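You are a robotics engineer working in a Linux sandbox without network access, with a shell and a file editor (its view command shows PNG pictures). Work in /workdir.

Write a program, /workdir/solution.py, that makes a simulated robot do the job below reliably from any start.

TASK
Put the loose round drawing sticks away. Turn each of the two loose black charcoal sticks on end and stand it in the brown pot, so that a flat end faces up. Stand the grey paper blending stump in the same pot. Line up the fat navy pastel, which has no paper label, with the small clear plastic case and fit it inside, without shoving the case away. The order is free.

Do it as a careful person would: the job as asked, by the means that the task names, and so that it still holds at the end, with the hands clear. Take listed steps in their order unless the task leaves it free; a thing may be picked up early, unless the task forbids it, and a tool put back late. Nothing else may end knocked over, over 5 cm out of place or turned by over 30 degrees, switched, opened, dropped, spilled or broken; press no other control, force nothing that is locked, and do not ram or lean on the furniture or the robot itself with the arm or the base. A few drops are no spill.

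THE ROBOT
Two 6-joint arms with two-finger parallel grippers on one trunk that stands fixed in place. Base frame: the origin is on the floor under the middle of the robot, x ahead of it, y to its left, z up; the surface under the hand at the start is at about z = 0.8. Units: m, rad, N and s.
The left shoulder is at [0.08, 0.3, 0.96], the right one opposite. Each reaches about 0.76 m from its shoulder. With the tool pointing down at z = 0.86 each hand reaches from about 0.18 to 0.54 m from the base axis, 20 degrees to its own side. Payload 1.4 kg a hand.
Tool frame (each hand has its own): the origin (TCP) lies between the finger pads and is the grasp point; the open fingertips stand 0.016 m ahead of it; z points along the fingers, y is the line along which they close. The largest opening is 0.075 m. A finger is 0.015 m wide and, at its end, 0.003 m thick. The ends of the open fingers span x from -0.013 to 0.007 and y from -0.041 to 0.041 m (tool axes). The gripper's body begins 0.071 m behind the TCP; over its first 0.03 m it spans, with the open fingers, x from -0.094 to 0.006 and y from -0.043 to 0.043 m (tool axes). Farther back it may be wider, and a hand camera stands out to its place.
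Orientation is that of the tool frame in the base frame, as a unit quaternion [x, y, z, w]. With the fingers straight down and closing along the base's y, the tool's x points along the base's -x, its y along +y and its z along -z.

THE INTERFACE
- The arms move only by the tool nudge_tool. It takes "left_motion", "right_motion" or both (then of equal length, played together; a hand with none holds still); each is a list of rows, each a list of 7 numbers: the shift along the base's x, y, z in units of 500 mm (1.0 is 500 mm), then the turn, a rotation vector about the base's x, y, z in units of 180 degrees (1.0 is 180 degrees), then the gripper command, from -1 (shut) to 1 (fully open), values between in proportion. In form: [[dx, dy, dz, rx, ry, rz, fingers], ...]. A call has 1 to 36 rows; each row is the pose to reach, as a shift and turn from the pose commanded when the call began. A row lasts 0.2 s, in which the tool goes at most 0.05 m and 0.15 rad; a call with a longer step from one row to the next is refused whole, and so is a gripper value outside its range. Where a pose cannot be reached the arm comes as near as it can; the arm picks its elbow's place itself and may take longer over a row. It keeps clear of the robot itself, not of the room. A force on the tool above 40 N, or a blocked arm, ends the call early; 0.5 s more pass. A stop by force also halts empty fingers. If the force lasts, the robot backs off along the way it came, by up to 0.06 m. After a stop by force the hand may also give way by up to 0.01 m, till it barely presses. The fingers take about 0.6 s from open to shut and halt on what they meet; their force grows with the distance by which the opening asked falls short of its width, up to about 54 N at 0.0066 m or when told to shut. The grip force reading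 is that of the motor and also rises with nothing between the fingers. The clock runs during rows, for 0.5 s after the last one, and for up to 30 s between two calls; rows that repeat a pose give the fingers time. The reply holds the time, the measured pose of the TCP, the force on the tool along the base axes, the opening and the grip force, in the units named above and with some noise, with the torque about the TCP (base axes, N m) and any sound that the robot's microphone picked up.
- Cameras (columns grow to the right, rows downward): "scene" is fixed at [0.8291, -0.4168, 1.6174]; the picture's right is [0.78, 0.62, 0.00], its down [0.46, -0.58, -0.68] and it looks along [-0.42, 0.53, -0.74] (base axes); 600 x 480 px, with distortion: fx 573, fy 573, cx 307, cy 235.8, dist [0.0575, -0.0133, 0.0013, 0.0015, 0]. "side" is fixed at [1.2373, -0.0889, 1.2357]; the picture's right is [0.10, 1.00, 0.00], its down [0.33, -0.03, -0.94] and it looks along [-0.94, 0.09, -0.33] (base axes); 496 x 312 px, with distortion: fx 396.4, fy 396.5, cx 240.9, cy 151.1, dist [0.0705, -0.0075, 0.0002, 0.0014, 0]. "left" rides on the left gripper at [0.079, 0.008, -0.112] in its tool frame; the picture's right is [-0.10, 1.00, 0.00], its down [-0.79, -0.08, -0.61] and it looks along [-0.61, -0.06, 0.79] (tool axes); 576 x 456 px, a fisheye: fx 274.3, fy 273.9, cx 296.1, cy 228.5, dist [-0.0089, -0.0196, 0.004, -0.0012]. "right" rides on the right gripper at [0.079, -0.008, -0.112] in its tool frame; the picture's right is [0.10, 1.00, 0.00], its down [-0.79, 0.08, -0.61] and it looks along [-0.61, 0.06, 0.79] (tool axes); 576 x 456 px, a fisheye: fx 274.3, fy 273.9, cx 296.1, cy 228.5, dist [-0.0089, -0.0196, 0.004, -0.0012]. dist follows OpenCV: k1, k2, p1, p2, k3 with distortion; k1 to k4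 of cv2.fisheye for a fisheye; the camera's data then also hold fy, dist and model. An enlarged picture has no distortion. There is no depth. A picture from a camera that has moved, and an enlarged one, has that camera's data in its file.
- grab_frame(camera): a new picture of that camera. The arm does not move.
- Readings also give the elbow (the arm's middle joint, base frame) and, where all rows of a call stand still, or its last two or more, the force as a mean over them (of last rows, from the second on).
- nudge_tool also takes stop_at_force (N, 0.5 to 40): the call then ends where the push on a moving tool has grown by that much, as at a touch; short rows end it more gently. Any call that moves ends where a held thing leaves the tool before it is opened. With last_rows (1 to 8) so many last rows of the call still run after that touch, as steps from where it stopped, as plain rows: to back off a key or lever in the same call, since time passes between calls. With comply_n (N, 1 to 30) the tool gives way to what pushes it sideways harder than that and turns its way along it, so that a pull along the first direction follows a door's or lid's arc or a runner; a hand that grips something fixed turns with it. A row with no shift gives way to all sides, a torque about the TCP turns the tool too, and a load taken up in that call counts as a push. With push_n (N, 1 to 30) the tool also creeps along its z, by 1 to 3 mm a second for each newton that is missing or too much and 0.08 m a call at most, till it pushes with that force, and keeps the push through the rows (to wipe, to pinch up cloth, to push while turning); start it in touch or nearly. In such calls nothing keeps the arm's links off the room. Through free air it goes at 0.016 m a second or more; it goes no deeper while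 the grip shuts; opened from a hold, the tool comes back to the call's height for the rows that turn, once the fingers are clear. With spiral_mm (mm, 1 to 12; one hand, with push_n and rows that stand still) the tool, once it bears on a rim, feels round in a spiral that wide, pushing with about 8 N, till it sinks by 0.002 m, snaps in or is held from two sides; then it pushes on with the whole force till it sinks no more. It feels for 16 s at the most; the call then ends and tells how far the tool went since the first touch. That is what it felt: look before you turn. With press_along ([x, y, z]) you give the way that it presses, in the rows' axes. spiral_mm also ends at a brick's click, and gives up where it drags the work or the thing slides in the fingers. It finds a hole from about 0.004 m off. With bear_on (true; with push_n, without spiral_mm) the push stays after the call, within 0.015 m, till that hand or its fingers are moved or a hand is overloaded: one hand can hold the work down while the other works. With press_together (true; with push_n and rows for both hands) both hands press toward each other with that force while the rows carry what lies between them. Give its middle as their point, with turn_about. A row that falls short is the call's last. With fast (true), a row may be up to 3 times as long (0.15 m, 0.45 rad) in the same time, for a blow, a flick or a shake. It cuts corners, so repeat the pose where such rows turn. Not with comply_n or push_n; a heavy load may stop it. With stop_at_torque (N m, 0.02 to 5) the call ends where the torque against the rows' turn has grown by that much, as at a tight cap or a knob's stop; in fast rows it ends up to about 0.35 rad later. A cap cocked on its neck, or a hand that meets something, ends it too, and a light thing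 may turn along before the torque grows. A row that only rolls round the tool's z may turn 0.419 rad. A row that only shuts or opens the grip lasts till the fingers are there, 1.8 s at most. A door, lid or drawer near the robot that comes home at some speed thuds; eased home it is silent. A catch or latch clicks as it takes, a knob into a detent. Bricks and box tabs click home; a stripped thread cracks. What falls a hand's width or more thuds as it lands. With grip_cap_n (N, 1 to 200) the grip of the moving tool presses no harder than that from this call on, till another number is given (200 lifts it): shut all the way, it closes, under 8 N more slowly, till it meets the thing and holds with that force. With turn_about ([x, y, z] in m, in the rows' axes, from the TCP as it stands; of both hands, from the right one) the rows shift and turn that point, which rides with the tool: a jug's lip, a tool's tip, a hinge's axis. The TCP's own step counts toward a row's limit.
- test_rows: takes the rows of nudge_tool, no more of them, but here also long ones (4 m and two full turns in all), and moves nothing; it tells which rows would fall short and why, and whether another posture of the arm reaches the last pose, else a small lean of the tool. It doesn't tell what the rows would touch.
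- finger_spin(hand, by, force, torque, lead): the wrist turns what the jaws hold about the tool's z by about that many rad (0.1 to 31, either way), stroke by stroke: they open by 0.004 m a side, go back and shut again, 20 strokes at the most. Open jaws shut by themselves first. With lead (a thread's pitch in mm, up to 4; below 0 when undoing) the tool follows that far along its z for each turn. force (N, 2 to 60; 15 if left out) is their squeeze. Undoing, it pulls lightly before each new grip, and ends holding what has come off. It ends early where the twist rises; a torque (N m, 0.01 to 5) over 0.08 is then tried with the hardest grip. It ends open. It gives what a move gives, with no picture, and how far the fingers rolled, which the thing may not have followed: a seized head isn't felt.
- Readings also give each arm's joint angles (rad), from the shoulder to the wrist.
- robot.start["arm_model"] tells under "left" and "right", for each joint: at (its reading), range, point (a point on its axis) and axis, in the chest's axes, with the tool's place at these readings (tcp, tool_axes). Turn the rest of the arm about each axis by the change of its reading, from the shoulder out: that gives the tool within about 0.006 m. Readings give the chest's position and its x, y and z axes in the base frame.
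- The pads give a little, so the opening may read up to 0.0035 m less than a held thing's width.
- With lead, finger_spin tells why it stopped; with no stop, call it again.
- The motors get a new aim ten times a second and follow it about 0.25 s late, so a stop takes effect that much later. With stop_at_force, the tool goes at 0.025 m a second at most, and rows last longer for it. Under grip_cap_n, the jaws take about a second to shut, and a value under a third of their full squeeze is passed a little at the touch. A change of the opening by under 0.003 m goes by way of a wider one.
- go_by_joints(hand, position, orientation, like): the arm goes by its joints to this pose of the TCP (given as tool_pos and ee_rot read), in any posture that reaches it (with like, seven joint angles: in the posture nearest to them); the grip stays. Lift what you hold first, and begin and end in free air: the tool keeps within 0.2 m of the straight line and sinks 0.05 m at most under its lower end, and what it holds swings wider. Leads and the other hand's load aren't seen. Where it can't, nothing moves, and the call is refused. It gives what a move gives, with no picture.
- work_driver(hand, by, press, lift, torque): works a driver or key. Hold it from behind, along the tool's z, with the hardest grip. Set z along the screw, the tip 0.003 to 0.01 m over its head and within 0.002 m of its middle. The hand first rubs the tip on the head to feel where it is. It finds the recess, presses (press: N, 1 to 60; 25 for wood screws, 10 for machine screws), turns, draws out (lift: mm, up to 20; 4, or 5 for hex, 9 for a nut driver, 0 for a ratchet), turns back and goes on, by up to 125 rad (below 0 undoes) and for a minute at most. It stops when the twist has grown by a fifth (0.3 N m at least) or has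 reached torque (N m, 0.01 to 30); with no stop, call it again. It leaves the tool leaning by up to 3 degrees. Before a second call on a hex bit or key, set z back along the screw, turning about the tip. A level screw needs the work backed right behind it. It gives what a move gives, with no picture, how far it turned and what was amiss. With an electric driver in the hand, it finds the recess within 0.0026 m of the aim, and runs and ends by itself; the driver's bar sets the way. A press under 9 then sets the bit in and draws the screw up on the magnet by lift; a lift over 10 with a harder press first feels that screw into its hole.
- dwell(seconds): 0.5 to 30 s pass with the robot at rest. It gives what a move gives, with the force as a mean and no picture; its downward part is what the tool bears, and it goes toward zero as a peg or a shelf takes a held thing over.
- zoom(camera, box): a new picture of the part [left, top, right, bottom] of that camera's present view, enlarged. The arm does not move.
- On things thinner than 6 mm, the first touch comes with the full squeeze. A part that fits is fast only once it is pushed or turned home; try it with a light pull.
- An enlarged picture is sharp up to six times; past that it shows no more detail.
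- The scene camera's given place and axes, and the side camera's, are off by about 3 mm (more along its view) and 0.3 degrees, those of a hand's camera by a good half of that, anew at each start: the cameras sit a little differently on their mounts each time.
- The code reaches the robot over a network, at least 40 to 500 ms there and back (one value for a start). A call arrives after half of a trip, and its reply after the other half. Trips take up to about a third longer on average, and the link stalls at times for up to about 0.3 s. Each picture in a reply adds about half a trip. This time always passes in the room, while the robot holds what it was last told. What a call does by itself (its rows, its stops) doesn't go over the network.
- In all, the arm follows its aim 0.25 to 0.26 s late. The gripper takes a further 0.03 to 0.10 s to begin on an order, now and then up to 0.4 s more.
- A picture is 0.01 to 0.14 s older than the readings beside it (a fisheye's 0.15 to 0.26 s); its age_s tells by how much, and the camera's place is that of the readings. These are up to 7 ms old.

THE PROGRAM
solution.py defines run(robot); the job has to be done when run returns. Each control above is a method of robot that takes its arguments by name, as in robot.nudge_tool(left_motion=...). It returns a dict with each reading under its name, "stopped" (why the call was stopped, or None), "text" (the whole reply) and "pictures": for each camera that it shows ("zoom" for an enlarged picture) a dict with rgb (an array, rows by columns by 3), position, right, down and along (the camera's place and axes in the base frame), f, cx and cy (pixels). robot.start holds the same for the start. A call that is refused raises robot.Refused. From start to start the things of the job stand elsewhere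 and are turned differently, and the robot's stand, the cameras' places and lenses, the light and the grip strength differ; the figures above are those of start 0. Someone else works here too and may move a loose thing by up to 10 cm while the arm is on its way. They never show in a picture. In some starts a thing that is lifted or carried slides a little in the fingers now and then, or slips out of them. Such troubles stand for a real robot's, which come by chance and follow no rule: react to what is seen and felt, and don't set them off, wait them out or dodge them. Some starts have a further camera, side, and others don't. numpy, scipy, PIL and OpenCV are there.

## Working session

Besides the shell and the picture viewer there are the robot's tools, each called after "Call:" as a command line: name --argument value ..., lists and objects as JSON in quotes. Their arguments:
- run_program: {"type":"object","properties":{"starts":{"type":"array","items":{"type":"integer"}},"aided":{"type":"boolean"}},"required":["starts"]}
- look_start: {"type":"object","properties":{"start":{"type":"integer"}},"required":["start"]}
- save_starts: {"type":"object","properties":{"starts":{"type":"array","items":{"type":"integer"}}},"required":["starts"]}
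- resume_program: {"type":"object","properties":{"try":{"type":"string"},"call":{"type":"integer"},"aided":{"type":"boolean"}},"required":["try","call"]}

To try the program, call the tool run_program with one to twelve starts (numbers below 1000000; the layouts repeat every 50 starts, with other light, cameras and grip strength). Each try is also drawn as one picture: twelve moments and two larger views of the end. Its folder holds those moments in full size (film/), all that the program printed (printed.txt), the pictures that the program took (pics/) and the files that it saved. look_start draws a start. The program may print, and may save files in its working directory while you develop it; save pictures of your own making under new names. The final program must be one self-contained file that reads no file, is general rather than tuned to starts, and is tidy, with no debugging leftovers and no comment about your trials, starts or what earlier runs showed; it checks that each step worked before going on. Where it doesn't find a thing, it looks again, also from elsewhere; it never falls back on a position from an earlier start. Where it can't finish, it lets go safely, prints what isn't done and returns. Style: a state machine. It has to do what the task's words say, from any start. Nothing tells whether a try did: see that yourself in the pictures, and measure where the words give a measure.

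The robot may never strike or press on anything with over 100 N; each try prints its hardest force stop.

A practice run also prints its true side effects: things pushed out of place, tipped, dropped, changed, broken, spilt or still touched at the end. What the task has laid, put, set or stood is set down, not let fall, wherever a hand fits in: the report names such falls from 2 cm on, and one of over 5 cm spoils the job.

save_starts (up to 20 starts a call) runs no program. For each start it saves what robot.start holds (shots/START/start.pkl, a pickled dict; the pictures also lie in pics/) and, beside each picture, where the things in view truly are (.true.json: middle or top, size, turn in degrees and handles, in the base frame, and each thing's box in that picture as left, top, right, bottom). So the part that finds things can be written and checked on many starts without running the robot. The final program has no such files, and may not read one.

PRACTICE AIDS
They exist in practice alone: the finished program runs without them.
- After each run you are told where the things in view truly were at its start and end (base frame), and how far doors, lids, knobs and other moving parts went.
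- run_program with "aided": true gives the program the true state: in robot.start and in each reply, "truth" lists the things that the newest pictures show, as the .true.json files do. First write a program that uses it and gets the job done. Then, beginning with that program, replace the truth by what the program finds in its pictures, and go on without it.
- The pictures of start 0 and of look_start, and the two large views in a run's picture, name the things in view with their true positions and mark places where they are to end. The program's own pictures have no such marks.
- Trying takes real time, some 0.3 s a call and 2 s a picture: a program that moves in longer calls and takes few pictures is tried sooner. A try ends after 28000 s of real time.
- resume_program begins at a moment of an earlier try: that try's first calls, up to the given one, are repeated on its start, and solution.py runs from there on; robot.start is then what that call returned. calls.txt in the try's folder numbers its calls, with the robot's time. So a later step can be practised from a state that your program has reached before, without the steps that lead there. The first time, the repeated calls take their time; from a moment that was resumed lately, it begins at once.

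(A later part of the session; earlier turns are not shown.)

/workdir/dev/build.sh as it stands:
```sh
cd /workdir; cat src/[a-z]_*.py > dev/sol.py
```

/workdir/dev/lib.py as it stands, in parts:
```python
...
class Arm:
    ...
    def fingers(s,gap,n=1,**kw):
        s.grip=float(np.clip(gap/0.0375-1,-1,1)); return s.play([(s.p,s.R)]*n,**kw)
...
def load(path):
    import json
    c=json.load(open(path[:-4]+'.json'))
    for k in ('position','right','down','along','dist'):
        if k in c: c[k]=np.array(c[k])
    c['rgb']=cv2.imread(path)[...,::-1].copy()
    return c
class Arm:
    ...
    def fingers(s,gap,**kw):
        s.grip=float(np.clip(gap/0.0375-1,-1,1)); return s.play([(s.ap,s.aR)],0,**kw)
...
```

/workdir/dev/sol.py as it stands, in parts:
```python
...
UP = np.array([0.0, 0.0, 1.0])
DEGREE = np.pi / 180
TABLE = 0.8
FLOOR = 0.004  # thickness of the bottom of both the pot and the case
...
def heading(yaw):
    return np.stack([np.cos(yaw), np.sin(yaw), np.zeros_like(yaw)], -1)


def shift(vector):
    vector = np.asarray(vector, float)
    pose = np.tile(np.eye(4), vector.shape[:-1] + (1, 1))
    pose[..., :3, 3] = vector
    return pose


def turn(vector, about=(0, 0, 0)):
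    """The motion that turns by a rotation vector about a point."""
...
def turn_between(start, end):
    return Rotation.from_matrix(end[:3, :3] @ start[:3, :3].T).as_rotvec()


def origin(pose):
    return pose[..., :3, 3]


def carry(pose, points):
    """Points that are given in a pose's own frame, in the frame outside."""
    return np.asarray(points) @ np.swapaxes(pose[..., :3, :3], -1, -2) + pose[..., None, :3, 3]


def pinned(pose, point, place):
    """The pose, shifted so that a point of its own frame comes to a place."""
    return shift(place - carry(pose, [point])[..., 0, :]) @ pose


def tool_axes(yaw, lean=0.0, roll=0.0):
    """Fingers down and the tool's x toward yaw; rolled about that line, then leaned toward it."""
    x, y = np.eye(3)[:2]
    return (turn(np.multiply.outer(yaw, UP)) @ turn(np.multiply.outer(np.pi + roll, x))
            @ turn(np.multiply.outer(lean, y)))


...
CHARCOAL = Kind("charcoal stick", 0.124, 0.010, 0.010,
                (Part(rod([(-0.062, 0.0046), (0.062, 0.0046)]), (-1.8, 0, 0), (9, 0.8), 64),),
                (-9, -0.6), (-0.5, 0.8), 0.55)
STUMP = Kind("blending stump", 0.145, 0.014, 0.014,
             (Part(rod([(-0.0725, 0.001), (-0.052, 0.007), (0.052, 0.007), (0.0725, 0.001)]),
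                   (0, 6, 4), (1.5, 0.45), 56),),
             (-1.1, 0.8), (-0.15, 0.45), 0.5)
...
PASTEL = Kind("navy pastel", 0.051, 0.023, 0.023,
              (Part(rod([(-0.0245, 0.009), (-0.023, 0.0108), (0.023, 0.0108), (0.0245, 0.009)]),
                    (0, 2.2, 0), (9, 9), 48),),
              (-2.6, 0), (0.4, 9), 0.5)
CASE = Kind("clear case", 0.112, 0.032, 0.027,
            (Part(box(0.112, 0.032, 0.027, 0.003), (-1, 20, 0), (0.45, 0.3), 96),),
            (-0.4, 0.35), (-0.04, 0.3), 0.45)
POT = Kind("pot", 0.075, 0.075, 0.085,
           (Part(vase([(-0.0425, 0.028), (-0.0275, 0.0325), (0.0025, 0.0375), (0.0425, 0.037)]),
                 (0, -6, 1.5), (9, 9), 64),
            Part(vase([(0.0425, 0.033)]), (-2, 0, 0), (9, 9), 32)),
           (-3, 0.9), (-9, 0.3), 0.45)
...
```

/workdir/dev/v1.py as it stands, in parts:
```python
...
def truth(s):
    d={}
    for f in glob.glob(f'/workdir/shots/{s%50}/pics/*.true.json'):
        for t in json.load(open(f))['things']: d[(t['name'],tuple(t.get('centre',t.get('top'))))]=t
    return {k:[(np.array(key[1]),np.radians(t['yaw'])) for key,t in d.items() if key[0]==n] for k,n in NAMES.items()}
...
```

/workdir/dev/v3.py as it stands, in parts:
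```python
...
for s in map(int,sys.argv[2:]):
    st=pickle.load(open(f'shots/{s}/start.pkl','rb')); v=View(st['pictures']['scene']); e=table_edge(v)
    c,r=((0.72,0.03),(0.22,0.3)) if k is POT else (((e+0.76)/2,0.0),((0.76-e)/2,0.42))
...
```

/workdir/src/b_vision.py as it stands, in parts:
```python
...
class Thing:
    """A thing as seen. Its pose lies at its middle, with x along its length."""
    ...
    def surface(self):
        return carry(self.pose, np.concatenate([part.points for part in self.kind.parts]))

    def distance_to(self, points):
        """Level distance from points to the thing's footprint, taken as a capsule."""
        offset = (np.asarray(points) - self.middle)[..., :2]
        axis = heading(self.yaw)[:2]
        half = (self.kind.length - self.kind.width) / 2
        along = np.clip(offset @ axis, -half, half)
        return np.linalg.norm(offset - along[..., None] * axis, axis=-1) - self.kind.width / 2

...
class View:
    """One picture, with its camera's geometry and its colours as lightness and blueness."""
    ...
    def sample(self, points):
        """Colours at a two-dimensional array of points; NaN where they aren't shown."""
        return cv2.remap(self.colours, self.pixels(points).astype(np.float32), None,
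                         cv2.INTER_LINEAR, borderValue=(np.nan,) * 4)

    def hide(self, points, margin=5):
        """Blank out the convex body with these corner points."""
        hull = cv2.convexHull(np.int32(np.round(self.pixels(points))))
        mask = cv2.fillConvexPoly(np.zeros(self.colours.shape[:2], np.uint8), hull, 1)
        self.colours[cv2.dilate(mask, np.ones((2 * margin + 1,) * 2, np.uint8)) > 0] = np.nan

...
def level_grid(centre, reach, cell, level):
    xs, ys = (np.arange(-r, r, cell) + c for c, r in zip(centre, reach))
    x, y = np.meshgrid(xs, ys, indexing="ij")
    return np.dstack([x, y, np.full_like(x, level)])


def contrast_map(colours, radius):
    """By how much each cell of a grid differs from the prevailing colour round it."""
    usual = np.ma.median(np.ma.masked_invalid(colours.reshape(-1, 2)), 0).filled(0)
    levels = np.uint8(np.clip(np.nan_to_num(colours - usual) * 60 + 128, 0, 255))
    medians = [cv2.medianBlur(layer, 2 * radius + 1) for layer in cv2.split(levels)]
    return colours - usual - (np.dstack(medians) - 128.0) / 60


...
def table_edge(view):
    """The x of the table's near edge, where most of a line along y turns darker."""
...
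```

```bash
cd /workdir && cat > src/c_arm.py <<'E'
# -------------------------------------------------------------------- the arms

SHOULDERS = {"left": np.array([0.06, 0.3, 0.96]), "right": np.array([0.06, -0.3, 0.96])}
SHOULDER_LINK, UPPER_ARM, FOREARM, WRIST_LINK = 0.02, 0.264, 0.2522, 0.074
ELBOW_BEND = 0.2404  # the elbow's reading when the arm is straight
WRIST_TO_TOOL = np.array([0.044, 0.0, 0.1663])
JOINT_LOW = np.array([-2.5, -1.536, 0.0, -1.536, -1.536, -2.059])
JOINT_HIGH = np.array([2.5, 2.059, 3.054, 1.536, 1.536, 2.059])
FULL_GAP = 0.075
GRIP_FORCE = 20
FINGER_OUTLINE = [(0.006, 0.016), (-0.0055, 0.016), (-0.018, 0.0), (-0.028, -0.01),
                  (-0.037, -0.02), (-0.052, -0.03), (-0.066, -0.04), (-0.092, -0.052),
                  (0.006, -0.052), (0.006, -0.02), (0.006, 0.0)]
HAND_BODY = np.array([*product((-0.094, -0.044, 0.006), (-0.043, 0.043), (-0.071, -0.1)),
                      *product((0.062, 0.096), (-0.025, 0.025), (-0.129, -0.095))])


def finger_points(gap):
    """Corner points of the two fingers in the tool frame, those of the tip first."""
    return np.array([[[x, side * (gap / 2 + thickness), z] for x, z in FINGER_OUTLINE
                      for thickness in (0, 0.003 + 0.06 * (0.016 - z))] for side in (-1, 1)])


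def hand_points(gap):
    return np.concatenate([*finger_points(gap), HAND_BODY])


def tip_height(pose, gap):
    """How far the lowest corner of the fingertips is above the table."""
    return carry(pose, finger_points(gap)[:, :4].reshape(-1, 3))[..., 2].min(-1) - TABLE


def tool_pose(side, joints):
    """The tool's pose for six joint angles."""
    out = heading(joints[0])

    def along(angle):
        return np.sin(angle) * out + np.cos(angle) * UP

    pitch = joints[1:4].sum()
    wrist = (SHOULDERS[side] + SHOULDER_LINK * out + UPPER_ARM * along(joints[1])
             + FOREARM * along(joints[1] + joints[2] - ELBOW_BEND) + WRIST_LINK * along(pitch))
    z = np.cos(joints[4]) * along(pitch) + np.sin(joints[4]) * np.cross(UP, out)
    unrolled = along(pitch + np.pi / 2)
    x = np.cos(joints[5]) * unrolled + np.sin(joints[5]) * np.cross(z, unrolled)
    pose = shift(wrist)
    pose[:3, :3] = np.column_stack([x, np.cross(z, x), z])
    return pose @ shift(WRIST_TO_TOOL)


def solve_joints(side, pose):
    """Joint angles for tool poses, and how much reach is left there (negative: too far)."""
    x, z = pose[..., :3, 0], pose[..., :3, 2]
    wrist = origin(pose @ shift(-WRIST_TO_TOOL)) - SHOULDERS[side]
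    azimuth = np.arctan2(wrist[..., 1], wrist[..., 0])
    out = heading(azimuth)
    pitch = np.arctan2((z * out).sum(-1), z[..., 2]) % (2 * np.pi)
    ahead = (wrist * out).sum(-1) - SHOULDER_LINK - WRIST_LINK * np.sin(pitch)
    above = wrist[..., 2] - WRIST_LINK * np.cos(pitch)
    span = np.hypot(ahead, above)
    elbow = np.arccos(np.clip((span**2 - UPPER_ARM**2 - FOREARM**2) / (2 * UPPER_ARM * FOREARM),
                              -1, 1))
    shoulder = (np.arctan2(ahead, above)
                - np.arctan2(FOREARM * np.sin(elbow), UPPER_ARM + FOREARM * np.cos(elbow)))
    unrolled = np.cos(pitch)[..., None] * out - np.sin(pitch)[..., None] * UP
    joints = np.stack([
        azimuth, shoulder, elbow + ELBOW_BEND, pitch - shoulder - elbow - ELBOW_BEND,
        np.arcsin(np.clip((z * np.cross(UP, out)).sum(-1), -1, 1)),
        np.arctan2((x * np.cross(z, unrolled)).sum(-1), (x * unrolled).sum(-1))], -1)
    slack = np.minimum(joints - JOINT_LOW, JOINT_HIGH - joints).min(-1)
    return joints, np.minimum(UPPER_ARM + FOREARM - span, 0.12 * slack)


def spare_reach(side, *poses):
    return np.min([solve_joints(side, pose)[1] for pose in poses], 0)


def raised(pose, height):
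    return shift(np.multiply.outer(height, UP)) @ pose


def straight(start, end, pace=0.02):
    """Rows from one pose to another along a line, at most pace apart."""
    way, spin = origin(end) - origin(start), turn_between(start, end)
    count = int(max(np.linalg.norm(way) / pace, np.linalg.norm(spin) / min(0.12, 6 * pace))) + 1
    return [shift(way * part) @ turn(spin * part, origin(start)) @ start
            for part in np.arange(1, count + 1) / count]


class Arm:
    """One arm. Its joints are soft and sticky, so every move is measured from where the
    tool has really got to, and exact poses are always approached from above."""

    def __init__(self, robot, side):
        self.robot, self.side = robot, side
        self.opening = FULL_GAP
        self.misread = 0.0  # how much too high the readings are, as last felt on the table
        self.parked = False
        self.read(robot.start)

    def read(self, reply):
        self.reading = shift(reply[f"{self.side}_tool_pos"]) @ turn(
            Rotation.from_quat(reply[f"{self.side}_ee_rot"]).as_rotvec())
        self.gap = reply[f"{self.side}_finger_gap"]

    @property
    def pose(self):
        return raised(self.reading, -self.misread)

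    def holds(self, kind):
        width = kind.length if kind is PASTEL else kind.width
        return self.opening == 0 and -0.0045 < self.gap - width < 0.004

    def play(self, path, rest=1):
        """Go through these poses; False if the move was cut short."""
        self.parked = False
        path, start = list(path) + list(path[-1:]) * rest, self.pose
        for first in range(0, len(path), 36):
            rows = [[*map(float, (origin(pose) - origin(start)) / 0.5),
                     *map(float, turn_between(start, pose) / np.pi),
                     float(2 * self.opening / FULL_GAP - 1)] for pose in path[first:first + 36]]
            reply = self.robot.nudge_tool(**{f"{self.side}_motion": rows}, grip_cap_n=GRIP_FORCE)
            self.read(reply)
            if reply["stopped"]:
                return False
            start = path[first + len(rows) - 1]
        return True

    def go(self, *poses, pace=0.02):
        stops = [self.pose, *poses]
        return self.play([row for start, end in zip(stops, poses)
                          for row in straight(start, end, pace)])

    def rise(self, height, pace=0.015):
        return self.go(raised(self.pose, height), pace=pace)

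    def set_fingers(self, opening):
        self.opening = min(opening, FULL_GAP)
        self.play([self.pose], rest=0)

    def miss(self, pose, point=(0, 0, 0)):
        """From where a point of the tool frame is to where it would be at that pose."""
        return carry(pose, [point])[0] - carry(self.pose, [point])[0]

    def settle(self, pose, tolerance, point=(0, 0, 0)):
        """Come down onto a pose, and do so again while a point of the tool frame misses it."""
        for _ in range(3):
            if not self.go(raised(pose, 0.016), pose, pace=0.008):
                return False
            if np.linalg.norm(self.miss(pose, point) * [1, 1, 0.5]) < tolerance:
                break
        return True

    def swing(self, pose, world=None, load=None):
        """Go far by turning the joints evenly, arching over what is in the way."""
        start = solve_joints(self.side, self.pose)[0]
        end = solve_joints(self.side, raised(pose, 0.016))[0]
        points = hand_points(max(self.gap, self.opening))
        if load is not None:
            points = np.concatenate([points, load.surface[::6]])
        parts = np.linspace(0, 1, int(np.abs(end - start).max() / 0.09) + 8)
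        for arch in np.arange(0, 0.4, 0.04):
            path = np.array([tool_pose(self.side, start + (end - start) * part
                                       - np.eye(6)[1] * arch * np.sin(np.pi * part))
                             for part in parts])
            if world is None or world.lets_pass(carry(path, points)):
                break
        stops = [self.pose, *path[1:]]
        rows = [row for a, b in zip(stops, stops[1:]) for row in straight(a, b, 0.04)]
        return self.play(rows + straight(path[-1], pose, 0.008))

    def park(self, world):
        """Go beside the table's work area, out of the scene camera's way."""
        if self.parked:
            return
        sign = np.sign(SHOULDERS[self.side][1])
        if tip_height(self.pose, self.gap) < 0.04:
            self.rise(0.06)
        self.misread, self.opening = 0.0, FULL_GAP / 2
        self.parked = self.swing(shift([0.22, sign * 0.47, 0.95]) @ tool_axes(np.pi + sign * 0.8),
                                 world)

    def touch_table(self, pose):
        """Lower the fingertips onto the table at that pose, and so learn where the table is."""
        pose = raised(pose, -tip_height(pose, self.gap))
        aim = raised(pose, -0.004)
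        self.go(np.copy(raised(pose, 0.02)), aim, pace=0.008)
        pressed = origin(self.pose)[2] - origin(aim)[2]
        for _ in range(5):
            before = origin(self.pose)[2]
            self.rise(-0.006)
            pressed += 0.006 - (before - origin(self.pose)[2])
            if pressed > 0.007 and before - origin(self.pose)[2] < 0.0025:
                break
        else:
            return False
        height = tip_height(self.pose, self.gap)
        if pressed > 0.012:
            self.rise(pressed - 0.009)
        self.misread += height
        return abs(self.misread) < 0.022

    def look(self):
        """A picture of the hand's camera, with the fingers blanked out."""
        view = View(self.robot.grab_frame(camera=self.side)["pictures"][self.side])
        view.eye = view.eye - UP * self.misread
        for finger in finger_points(self.gap):
            view.hide(carry(self.pose, finger))
        return view


E
sed -i 's/np.copy(raised(pose, 0.02))/raised(pose, 0.02)/' src/c_arm.py
cat > src/d_plan.py <<'E'
# -------------------------------------------------------------------- planning

HOVER = 0.045
GRIP_OFFSET = {CHARCOAL: 0.043, STUMP: 0.038, PASTEL: 0.0}  # from the middle, away from the foot
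STICK_PINCH = (0.0, 0.0, 0.011)
PASTEL_PINCH = (-0.0015, 0.0, 0.0125)  # shallow, so that the fingertips fit into the case too
ROLLS = np.arange(-18, 19, 3) * DEGREE


class World:
    """What stands on the table: the known things, the tall dark lid, and other clutter."""
    CELL = 0.004
    LID_TOP, CLUTTER_TOP = TABLE + 0.05, TABLE + 0.025

    def __init__(self, view, edge, things):
        self.edge, self.things = edge, things
        grid = level_grid((0.5, 0), (0.45, 0.6), self.CELL, TABLE + 0.005)
        self.corner = grid[0, 0, :2]
        on_table = grid[..., 0] > edge + 0.02
        dark = np.all([view.sample(grid + UP * z)[..., 0] < view.dim for z in (0, 0.04)], 0)
        dark = cv2.morphologyEx(np.uint8(dark & on_table), cv2.MORPH_CLOSE, np.ones((3, 3)))
        self.to_lid = self.distances(cv2.morphologyEx(dark, cv2.MORPH_OPEN, np.ones((9, 9))))
        view = View(view.picture)
        for thing in things:
            view.hide(thing.surface, margin=7)
        marks = (np.abs(contrast_map(view.sample(grid + UP * 0.008), 20)) > (0.35, 0.16)).any(-1)
        self.to_clutter = self.distances(marks & on_table)

    def distances(self, mask):
        return cv2.distanceTransform(np.uint8(mask == 0), cv2.DIST_L2, 5) * self.CELL

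    def room_over(self, distances, top, points):
        cells = np.clip(np.round((points[..., :2] - self.corner) / self.CELL).astype(int),
                        0, np.subtract(distances.shape, 1))
        return np.maximum(distances[cells[..., 0], cells[..., 1]], points[..., 2] - top)

    def room(self, points, without=None):
        """How far sets of points keep from the lid and from the known things."""
        rooms = [np.maximum(thing.distance_to(points), points[..., 2] - TABLE - thing.kind.height)
                 for thing in self.things if thing is not without]
        return np.min([self.room_over(self.to_lid, self.LID_TOP, points), *rooms], (0, -1))

    def elbow_room(self, points):
        return self.room_over(self.to_clutter, self.CLUTTER_TOP, points).min(-1)

    def lets_pass(self, points):
        """Does a path keep as clear of everything as its ends allow?"""
        room = np.minimum(self.room(points), points[..., 2].min(-1) - self.CLUTTER_TOP)
        steps = np.arange(len(room))
        wanted = np.minimum(room[0] + 0.004 * steps, room[-1] + 0.004 * steps[::-1])
        return (room >= np.minimum(wanted, 0.035) - 0.005).all()

    def one(self, kind):
        return next((thing for thing in self.things if thing.kind is kind), None)

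    def swap(self, old, new=None):
        self.things = [thing for thing in self.things if thing is not old] + [new] * bool(new)


@dataclass
class Grasp:
    """A way to hold a thing: which of its ends is the foot, and how the tool leans."""
    side: str
    flip: float
    lean: float
    roll: float
    offset: float
    cost: float

    def pose(self, thing):
        return grasp_pose(thing.kind, thing.middle, thing.yaw + self.flip, self.lean, self.roll,
                          self.offset)


@dataclass
class Plan:
    """A thing to fetch. With a stopover, it is first laid down where it can be gripped better."""
    thing: Thing
    grasp: Grasp
    cost: float
    stopover: Thing = None


def approach_gap(kind):
    return FULL_GAP if kind is PASTEL else kind.width + 0.024


def grasp_pose(kind, middle, yaw, lean, roll, offset):
    """The pastel is held by its ends. A stick is held from both sides, with the fingertips on
    the table and its foot toward the tool's x."""
    if kind is PASTEL:
        return pinned(tool_axes(yaw + np.pi / 2, lean, roll), PASTEL_PINCH, middle)
    pose = pinned(tool_axes(yaw, lean, roll), STICK_PINCH, middle - offset * heading(yaw))
    return raised(pose, -tip_height(pose, kind.width))


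def shortfall(value, enough):
    return np.maximum(0, 1 - value / enough)**2


def awkwardness(world, side, poses, gap, without):
    """The cost of coming down to these poses: by reach, by neighbours, by the table's edge."""
    spare = spare_reach(side, poses, raised(poses, HOVER + 0.01))
    points = carry(poses, hand_points(gap))
    room = world.room(points, without)
    inward = carry(poses, finger_points(gap)[:, 1])[..., 0].min(-1) - world.edge
    cost = (2 * shortfall(spare, 0.02) + 10 * shortfall(room, 0.014)
            + 3 * shortfall(world.elbow_room(points), 0.01)
            + np.minimum(3 * shortfall(inward, 0.012), 9))
    return np.where((spare > 0.003) & (room > -0.003), cost, np.inf)


def grasps(world, side, thing, leans, best_lean, offset=0.0):
    """The best grasp of a thing for each of its ends and each lean, the cheapest first."""
    flip, lean, roll = np.meshgrid((0, np.pi), np.multiply(leans, DEGREE), ROLLS, indexing="ij")
    poses = grasp_pose(thing.kind, thing.middle, thing.yaw + flip, lean, roll, offset)
    if thing.kind is CASE:
        poses = grasp_pose(PASTEL, thing.middle, thing.yaw + flip, lean, roll, offset)
    by_the_ends = thing.kind in (PASTEL, CASE)
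    cost = (awkwardness(world, side, poses, approach_gap(PASTEL if by_the_ends else thing.kind),
                        thing)
            + (roll / ((5 if by_the_ends else 10) * DEGREE))**2
            + ((lean / DEGREE - best_lean) / (20 if thing.kind is PASTEL else 10))**2)
    best = [(*index, np.argmin(cost[index])) for index in np.ndindex(cost.shape[:2])]
    return sorted((Grasp(side, flip[i], lean[i], roll[i], offset, cost[i])
                   for i in best if np.isfinite(cost[i])), key=lambda grasp: grasp.cost)


def case_grasp(world, side):
    """How a hand would hold the pastel once it lies in the case; None if out of reach."""
    return next(iter(grasps(world, side, world.one(CASE), range(-36, 1, 4), -8)), None)


def foot_of(held):
    return carry(held.pose, [[held.kind.length / 2, 0, 0]])[0]


def pot_poses(world, side, held, pot, slot):
    """Tool poses from which to see the pot, to enter it and to stand a held stick in it.

    The first two sticks get to lean to either side, out of the way of the fingers. The tool
    points nearly level, and the less it is pitched down, the farther it reaches."""
    way = pot.middle - SHOULDERS[side]
    azimuth = np.arctan2(way[1], way[0])
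    out, aside = heading(azimuth), heading(azimuth + np.pi / 2) * {0: 1, 1: -1}.get(slot, 0)
    upright = np.arctan2(held.pose[2, 0], held.pose[0, 0])
    rim, bottom = pot.middle + UP * POT.height / 2, pot.middle + UP * (FLOOR - POT.height / 2)

    def first_within_reach(options):
        pitch, place = map(np.array, zip(*options))
        poses = pinned(turn(np.cross(UP, aside) * 7 * DEGREE)
                       @ tool_axes(np.full_like(pitch, azimuth + np.pi), pitch - np.pi / 2),
                       foot_of(held), place)
        points = carry(poses, HAND_BODY)
        fine = ((spare_reach(side, poses) > 0.005) & (world.room(points) > 0.012)
                & (points[..., 2].min(-1) > world.CLUTTER_TOP))
        return (poses[np.argmax(fine)], np.argmax(fine)) if fine.any() else (None, None)

    tilts = np.arange(-3, 13, 1.5) * DEGREE
    pitches = [(max(upright - tilt, 8 * DEGREE), ahead)
               for tilt, ahead in [*zip(tilts, -0.03 * tilts), (tilts[-1], -0.012)]]
    seated, strain = first_within_reach([(pitch, bottom + 0.008 * aside + ahead * out)
                                         for pitch, ahead in pitches])
    if seated is None:
        return None
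    pitch, ahead = pitches[strain]
    entry, _ = first_within_reach([
        (max(pitch - less, 0), rim + 0.018 * UP + 0.005 * aside + (ahead - 0.02 * less) * out)
        for less in np.arange(0, 22, 3) * DEGREE])
    lookout, _ = first_within_reach([(pitch, rim + 0.025 * UP - 0.085 * out)
                                     for pitch in np.arange(32, 10, -3) * DEGREE])
    if entry is None or lookout is None:
        return None
    return lookout, entry, seated, 0.4 * strain


def in_hand(thing, grasp):
    """A thing's pose in the tool frame once it is grasped, with its x toward its foot."""
    return Thing(thing.kind, np.linalg.inv(grasp.pose(thing)) @ thing.pose @ turn(grasp.flip * UP))


def direct_plans(world, thing, slot):
    """Ways to take a thing straight to where it belongs."""
    for side in SHOULDERS:
        if thing.kind is PASTEL:
            seat = case_grasp(world, side)
            for grasp in grasps(world, side, thing, range(-30, 16, 5), 0)[:1] if seat else ():
                yield Plan(thing, grasp, grasp.cost + seat.cost)
            continue
        for grasp in grasps(world, side, thing, (14, 18, 22), 22, GRIP_OFFSET[thing.kind])[:3]:
            poses = pot_poses(world, side, in_hand(thing, grasp), world.one(POT), slot)
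            if poses:
                yield Plan(thing, grasp, grasp.cost + poses[-1])


def stopovers(world, thing):
    """Free places for a thing, from which one hand or the other can grip it well."""
    kind = thing.kind
    x, y, yaw = np.meshgrid(np.arange(world.edge + 0.04, 0.56, 0.025), np.arange(-0.3, 0.4, 0.03),
                            np.arange(0, 2 * np.pi, 15 * DEGREE))
    middle = np.stack([x, y, np.full_like(x, TABLE + kind.height / 2)], -1).reshape(-1, 3)
    yaw = yaw.reshape(-1)
    body = middle[:, None] + heading(yaw)[:, None] * np.linspace(-0.5, 0.5, 9)[:, None] * kind.length
    cost = (10 * shortfall(world.room(body, thing), 0.045)
            + 6 * shortfall(world.elbow_room(body), 0.03)
            + 10 * shortfall(body[..., 0].min(-1) - world.edge, 0.06)
            + 6 * np.linalg.norm(middle - thing.middle, axis=1))
    poses = grasp_pose(kind, middle, yaw, np.full_like(yaw, 0 if kind is PASTEL else 22 * DEGREE),
                       np.zeros_like(yaw), GRIP_OFFSET[kind])
    for side in SHOULDERS:
        total = cost + awkwardness(world, side, poses, approach_gap(kind), thing) + 2 * shortfall(
            spare_reach(side, poses), 0.05)
        for i in np.argsort(total)[:60:6]:
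            if np.isfinite(total[i]):
                yield total[i], Thing.on_table(kind, middle[i], yaw[i])


def stopover_plans(world, thing, slot):
    """Ways to lay a thing down elsewhere first, for a better grip or for the other hand."""
    leans = range(-30, 21, 5)
    picks = {side: grasps(world, side, thing, leans, 10) for side in SHOULDERS}
    for cost, stopover in sorted(stopovers(world, thing), key=lambda option: option[0]):
        world.swap(thing, stopover)
        onward = min((plan.cost for plan in direct_plans(world, stopover, slot)), default=np.inf)
        lays = {side: grasps(world, side, stopover, leans, 10) for side in SHOULDERS}
        world.swap(stopover, thing)
        for side in SHOULDERS:
            for pick, lay in product(picks[side], lays[side]):
                if pick.lean == lay.lean and np.isfinite(onward):
                    place = Thing.on_table(thing.kind, stopover.middle, stopover.yaw + lay.flip)
                    yield Plan(thing, pick, 4 + cost + onward + (pick.cost + lay.cost) / 2, place)


def best_plan(world, thing, slot):
    plans = list(direct_plans(world, thing, slot))
    if not any(plan.cost < 9 for plan in plans):
        plans += stopover_plans(world, thing, slot)
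    return min(plans, key=lambda plan: plan.cost, default=None)


E
cat > dev/p1.py <<'E'
from v1 import *
for s in range(int(sys.argv[1]),int(sys.argv[2])):
    st=pickle.load(open(f'/workdir/shots/{s}/start.pkl','rb')); v=View(st['pictures']['scene']); T=truth(s); t0=time.time()
    th=[Thing.on_table(k,p,y) for k in T for p,y in T[k]]
    w=World(v,table_edge(v),th)
    # the unparked grippers would count as lid
    g=level_grid((0.5,0),(0.45,0.6),0.004,0.8); m=(w.to_lid==0)
    n,lab,stt,cen=cv2.connectedComponentsWithStats(np.uint8(m)); keep=[i for i in range(1,n) if cen[i][1]*0.004+0.05>0.52]
    w.to_lid=w.distances(np.isin(lab,keep)); w.to_clutter[g[...,0]<0.42]=0.05
    o='%2d '%s; slot=0
    for t in th[:4]:
        p=best_plan(w,t,slot); slot+=1
        if p is None: o+='| NONE '; continue
        g=p.grasp; o+='| %s%s b%3.0f r%3.0f %4.1f '%('*' if p.stopover else ' ',g.side[0],g.lean/DEGREE,g.roll/DEGREE,p.cost)
        w.swap(t)
    print(o,'%.0fs'%(time.time()-t0))
E
sh dev/build.sh; (python3 dev/p1.py 0 25 > dev/o1.txt &  python3 dev/p1.py 25 50 > dev/o2.txt; wait); cat dev/o1.txt dev/o2.txt
```

```text
 0 |  l b 22 r  0  0.0 |  l b 22 r  0  0.0 |  l b 22 r  0  0.0 |  r b 10 r  3  0.7  0s
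 1 | *l b-20 r  3 14.9 |  r b 14 r  9  2.5 |  l b 14 r  0  0.6 |  r b  0 r  0  0.0  1s
 2 |  l b 18 r -3  0.7 |  l b 14 r  6  1.6 | *l b -5 r 15  8.2 | *r b 10 r  0  8.8  1s
 3 |  r b 14 r-15  3.0 |  r b 14 r 15  3.8 |  l b 14 r  0  1.0 |  r b  0 r  0  0.0  0s
 4 |  l b 22 r  0  0.0 |  l b 18 r  3  0.3 |  r b 22 r  0  0.0 |  r b  0 r  0  0.0  0s
 5 |  l b 22 r  3  0.2 |  l b 22 r  0  0.0 |  r b 18 r  0  0.2 |  r b  0 r  0  0.0  0s
 6 |  l b 18 r  0  0.2 |  l b 14 r -6  1.2 |  l b 18 r  0  0.2 |  r b  0 r  0  0.0  0s
 7 | *l b-10 r-15 10.3 |  l b 14 r -9  2.2 |  l b 14 r -9  2.3 |  r b  0 r  0  0.0  1s
 8 | *r b 10 r-18  6.7 |  l b 18 r  0  0.2 |  l b 18 r  0  0.2 |  r b  0 r  0  0.0  1s
 9 | *r b 10 r-12  5.9 |  l b 22 r  0  0.2 |  l b 22 r  0  0.0 |  r b  0 r  0  0.0  1s
10 | *l b-10 r 15 10.3 |  l b 14 r  0  0.6 |  l b 18 r  0  1.0 |  r b  0 r  0  0.0  1s
11 |  l b 22 r -3  0.1 |  l b 14 r  0  0.7 |  l b 22 r  0  0.0 |  r b  5 r  9  3.6  0s
12 |  l b 14 r  0  0.7 |  r b 22 r  0  5.4 |  l b 18 r  0  1.0 |  r b 10 r  3  1.5  0s
13 | *l b  5 r  9  4.9 |  l b 18 r  0  0.3 |  l b 22 r  3  4.6 |  r b  0 r  0  0.0  1s
14 | *l b-25 r-15 19.1 |  r b 18 r -3  0.3 |  l b 14 r  0  0.6 |  r b  0 r  0  3.0  1s
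15 |  l b 22 r -3  0.1 |  l b 22 r  0  0.0 |  l b 22 r  0  0.0 |  r b  0 r  0  0.0  0s
16 |  l b 18 r  0  2.4 |  l b 18 r  0  1.4 |  l b 18 r  0  1.4 |  r b  0 r  0  0.0  0s
17 |  r b 14 r-15  4.9 |  l b 18 r  0  1.0 |  l b 18 r  0  1.0 |  r b  0 r  0  0.0  0s
18 |  l b 22 r  0  0.0 |  l b 22 r  0  0.0 |  l b 14 r  6  1.1 |  l b-10 r  0  4.4  0s
19 |  l b 22 r  6  0.6 |  l b 22 r  3  0.1 |  l b 22 r  0  0.0 |  r b  0 r  0  0.2  0s
20 |  l b 14 r-18  4.1 |  l b 22 r  0  0.0 |  l b 18 r  3  0.3 |  r b  0 r  0  0.2  0s
21 | *r b-20 r-15 15.3 |  l b 22 r  0  0.0 |  l b 22 r  0  0.0 |  r b  0 r  0  0.0  1s
22 |  l b 18 r  0  0.6 |  l b 18 r  0  0.6 |  l b 14 r -3  4.4 |  l b -5 r  0  0.1  0s
23 | *l b  0 r 15  8.2 |  l b 22 r -3  3.2 |  l b 18 r  0  1.8 |  r b  0 r  0  0.2  1s
24 |  l b 22 r  0  0.0 |  l b 18 r  0  0.5 |  l b 14 r  0  0.8 |  r b  0 r  0  0.0  0s
25 |  r b 22 r-12  6.3 |  l b 14 r  3  0.8 |  r b 18 r 12  6.5 |  r b  0 r  0  0.0  0s
26 |  r b 14 r -6  2.2 |  l b 18 r  0  0.6 |  l b 18 r  0  0.6 |  r b  0 r  0  0.0  0s
27 |  l b 22 r  0  0.0 | *r b  0 r -9  5.9 |  l b 22 r  0  0.0 |  r b  0 r  0  0.1  1s
28 |  l b 22 r  0  0.0 |  r b 22 r  0  3.0 |  l b 22 r  0  0.1 |  r b  0 r  0  0.0  0s
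29 |  l b 18 r  0  1.8 |  l b 22 r -3  3.5 |  l b 18 r -3  2.9 |  r b  0 r  0  0.2  0s
30 |  l b 14 r-12  2.5 |  l b 22 r  0  0.0 |  l b 22 r  0  3.8 |  l b-25 r  0 15.6  1s
31 |  l b 18 r  0  0.6 |  l b 14 r  6  2.1 |  l b 18 r  0  0.6 |  r b  0 r  0  0.0  0s
32 |  l b 22 r  0  0.0 |  r b 22 r -6  0.4 |  l b 18 r  3  0.6 |  r b  0 r  0  0.0  0s
33 |  l b 22 r  0  0.0 |  l b 22 r  0  0.0 | *l b 10 r  0  4.0 |  r b  0 r  0  0.0  1s
34 |  l b 22 r  0  0.0 |  r b 22 r  0  0.0 |  l b 22 r  0  0.0 |  r b  0 r  0  0.0  0s
35 |  l b 22 r  0  0.0 |  l b 22 r  0  0.0 |  r b 22 r  0  0.0 |  r b  0 r  0  0.0  0s
36 |  r b 18 r  3  0.4 |  r b 22 r-12  1.6 |  l b 22 r -3  1.3 |  r b  0 r  0  0.0  0s
37 |  l b 18 r  0  0.2 |  l b 14 r -9  2.4 | *r b  5 r -3  4.4 |  r b -5 r  0  1.5  1s
38 | *l b-10 r-18 10.7 |  r b 22 r  0  1.3 |  r b 22 r 12  1.6 |  r b  0 r  0  2.3  1s
39 |  l b 14 r  9  6.6 |  r b 22 r  0  4.5 |  l b 18 r  0  2.2 |  r b  0 r  0  0.0  0s
40 |  l b 18 r  0  0.6 | *l b  5 r  3  5.0 |  l b 18 r  0  0.6 |  r b  0 r  0  0.0  1s
41 |  r b 14 r  6  3.3 |  l b 22 r -3  0.2 |  l b 18 r  0  0.2 |  r b  0 r  0  0.0  0s
42 |  l b 22 r -3  0.7 |  r b 18 r-15  2.8 |  r b 22 r  0  0.0 |  r b  0 r  0  0.0  0s
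43 | *l b 10 r -6  7.9 |  r b 14 r  0  1.0 | *l b 10 r  0  6.1 |  r b  0 r  0  0.0  2s
44 |  l b 22 r  9  1.0 |  l b 22 r  0  0.9 |  r b 22 r-15  2.9 |  r b-15 r  0  0.9  0s
45 |  l b 18 r  0  2.2 |  l b 18 r  0  2.2 | *l b  5 r -6  6.7 |  r b-10 r  0  6.8  1s
46 |  l b 22 r  0  0.0 |  l b 22 r  0  0.0 |  l b 18 r -3  0.4 |  r b  0 r  0  0.0  0s
47 |  l b 18 r  0  0.2 |  r b 18 r  0  1.0 |  l b 22 r  0  0.0 |  r b  0 r  0  1.3  0s
48 |  l b 22 r -3  0.9 |  l b 22 r  0  1.1 |  r b 14 r-18  8.3 |  r b  5 r -3  0.7  0s
49 |  l b 22 r  0  3.0 |  l b 22 r -3  0.1 |  l b 22 r  0  0.0 |  r b-20 r  0  1.0  0s
```

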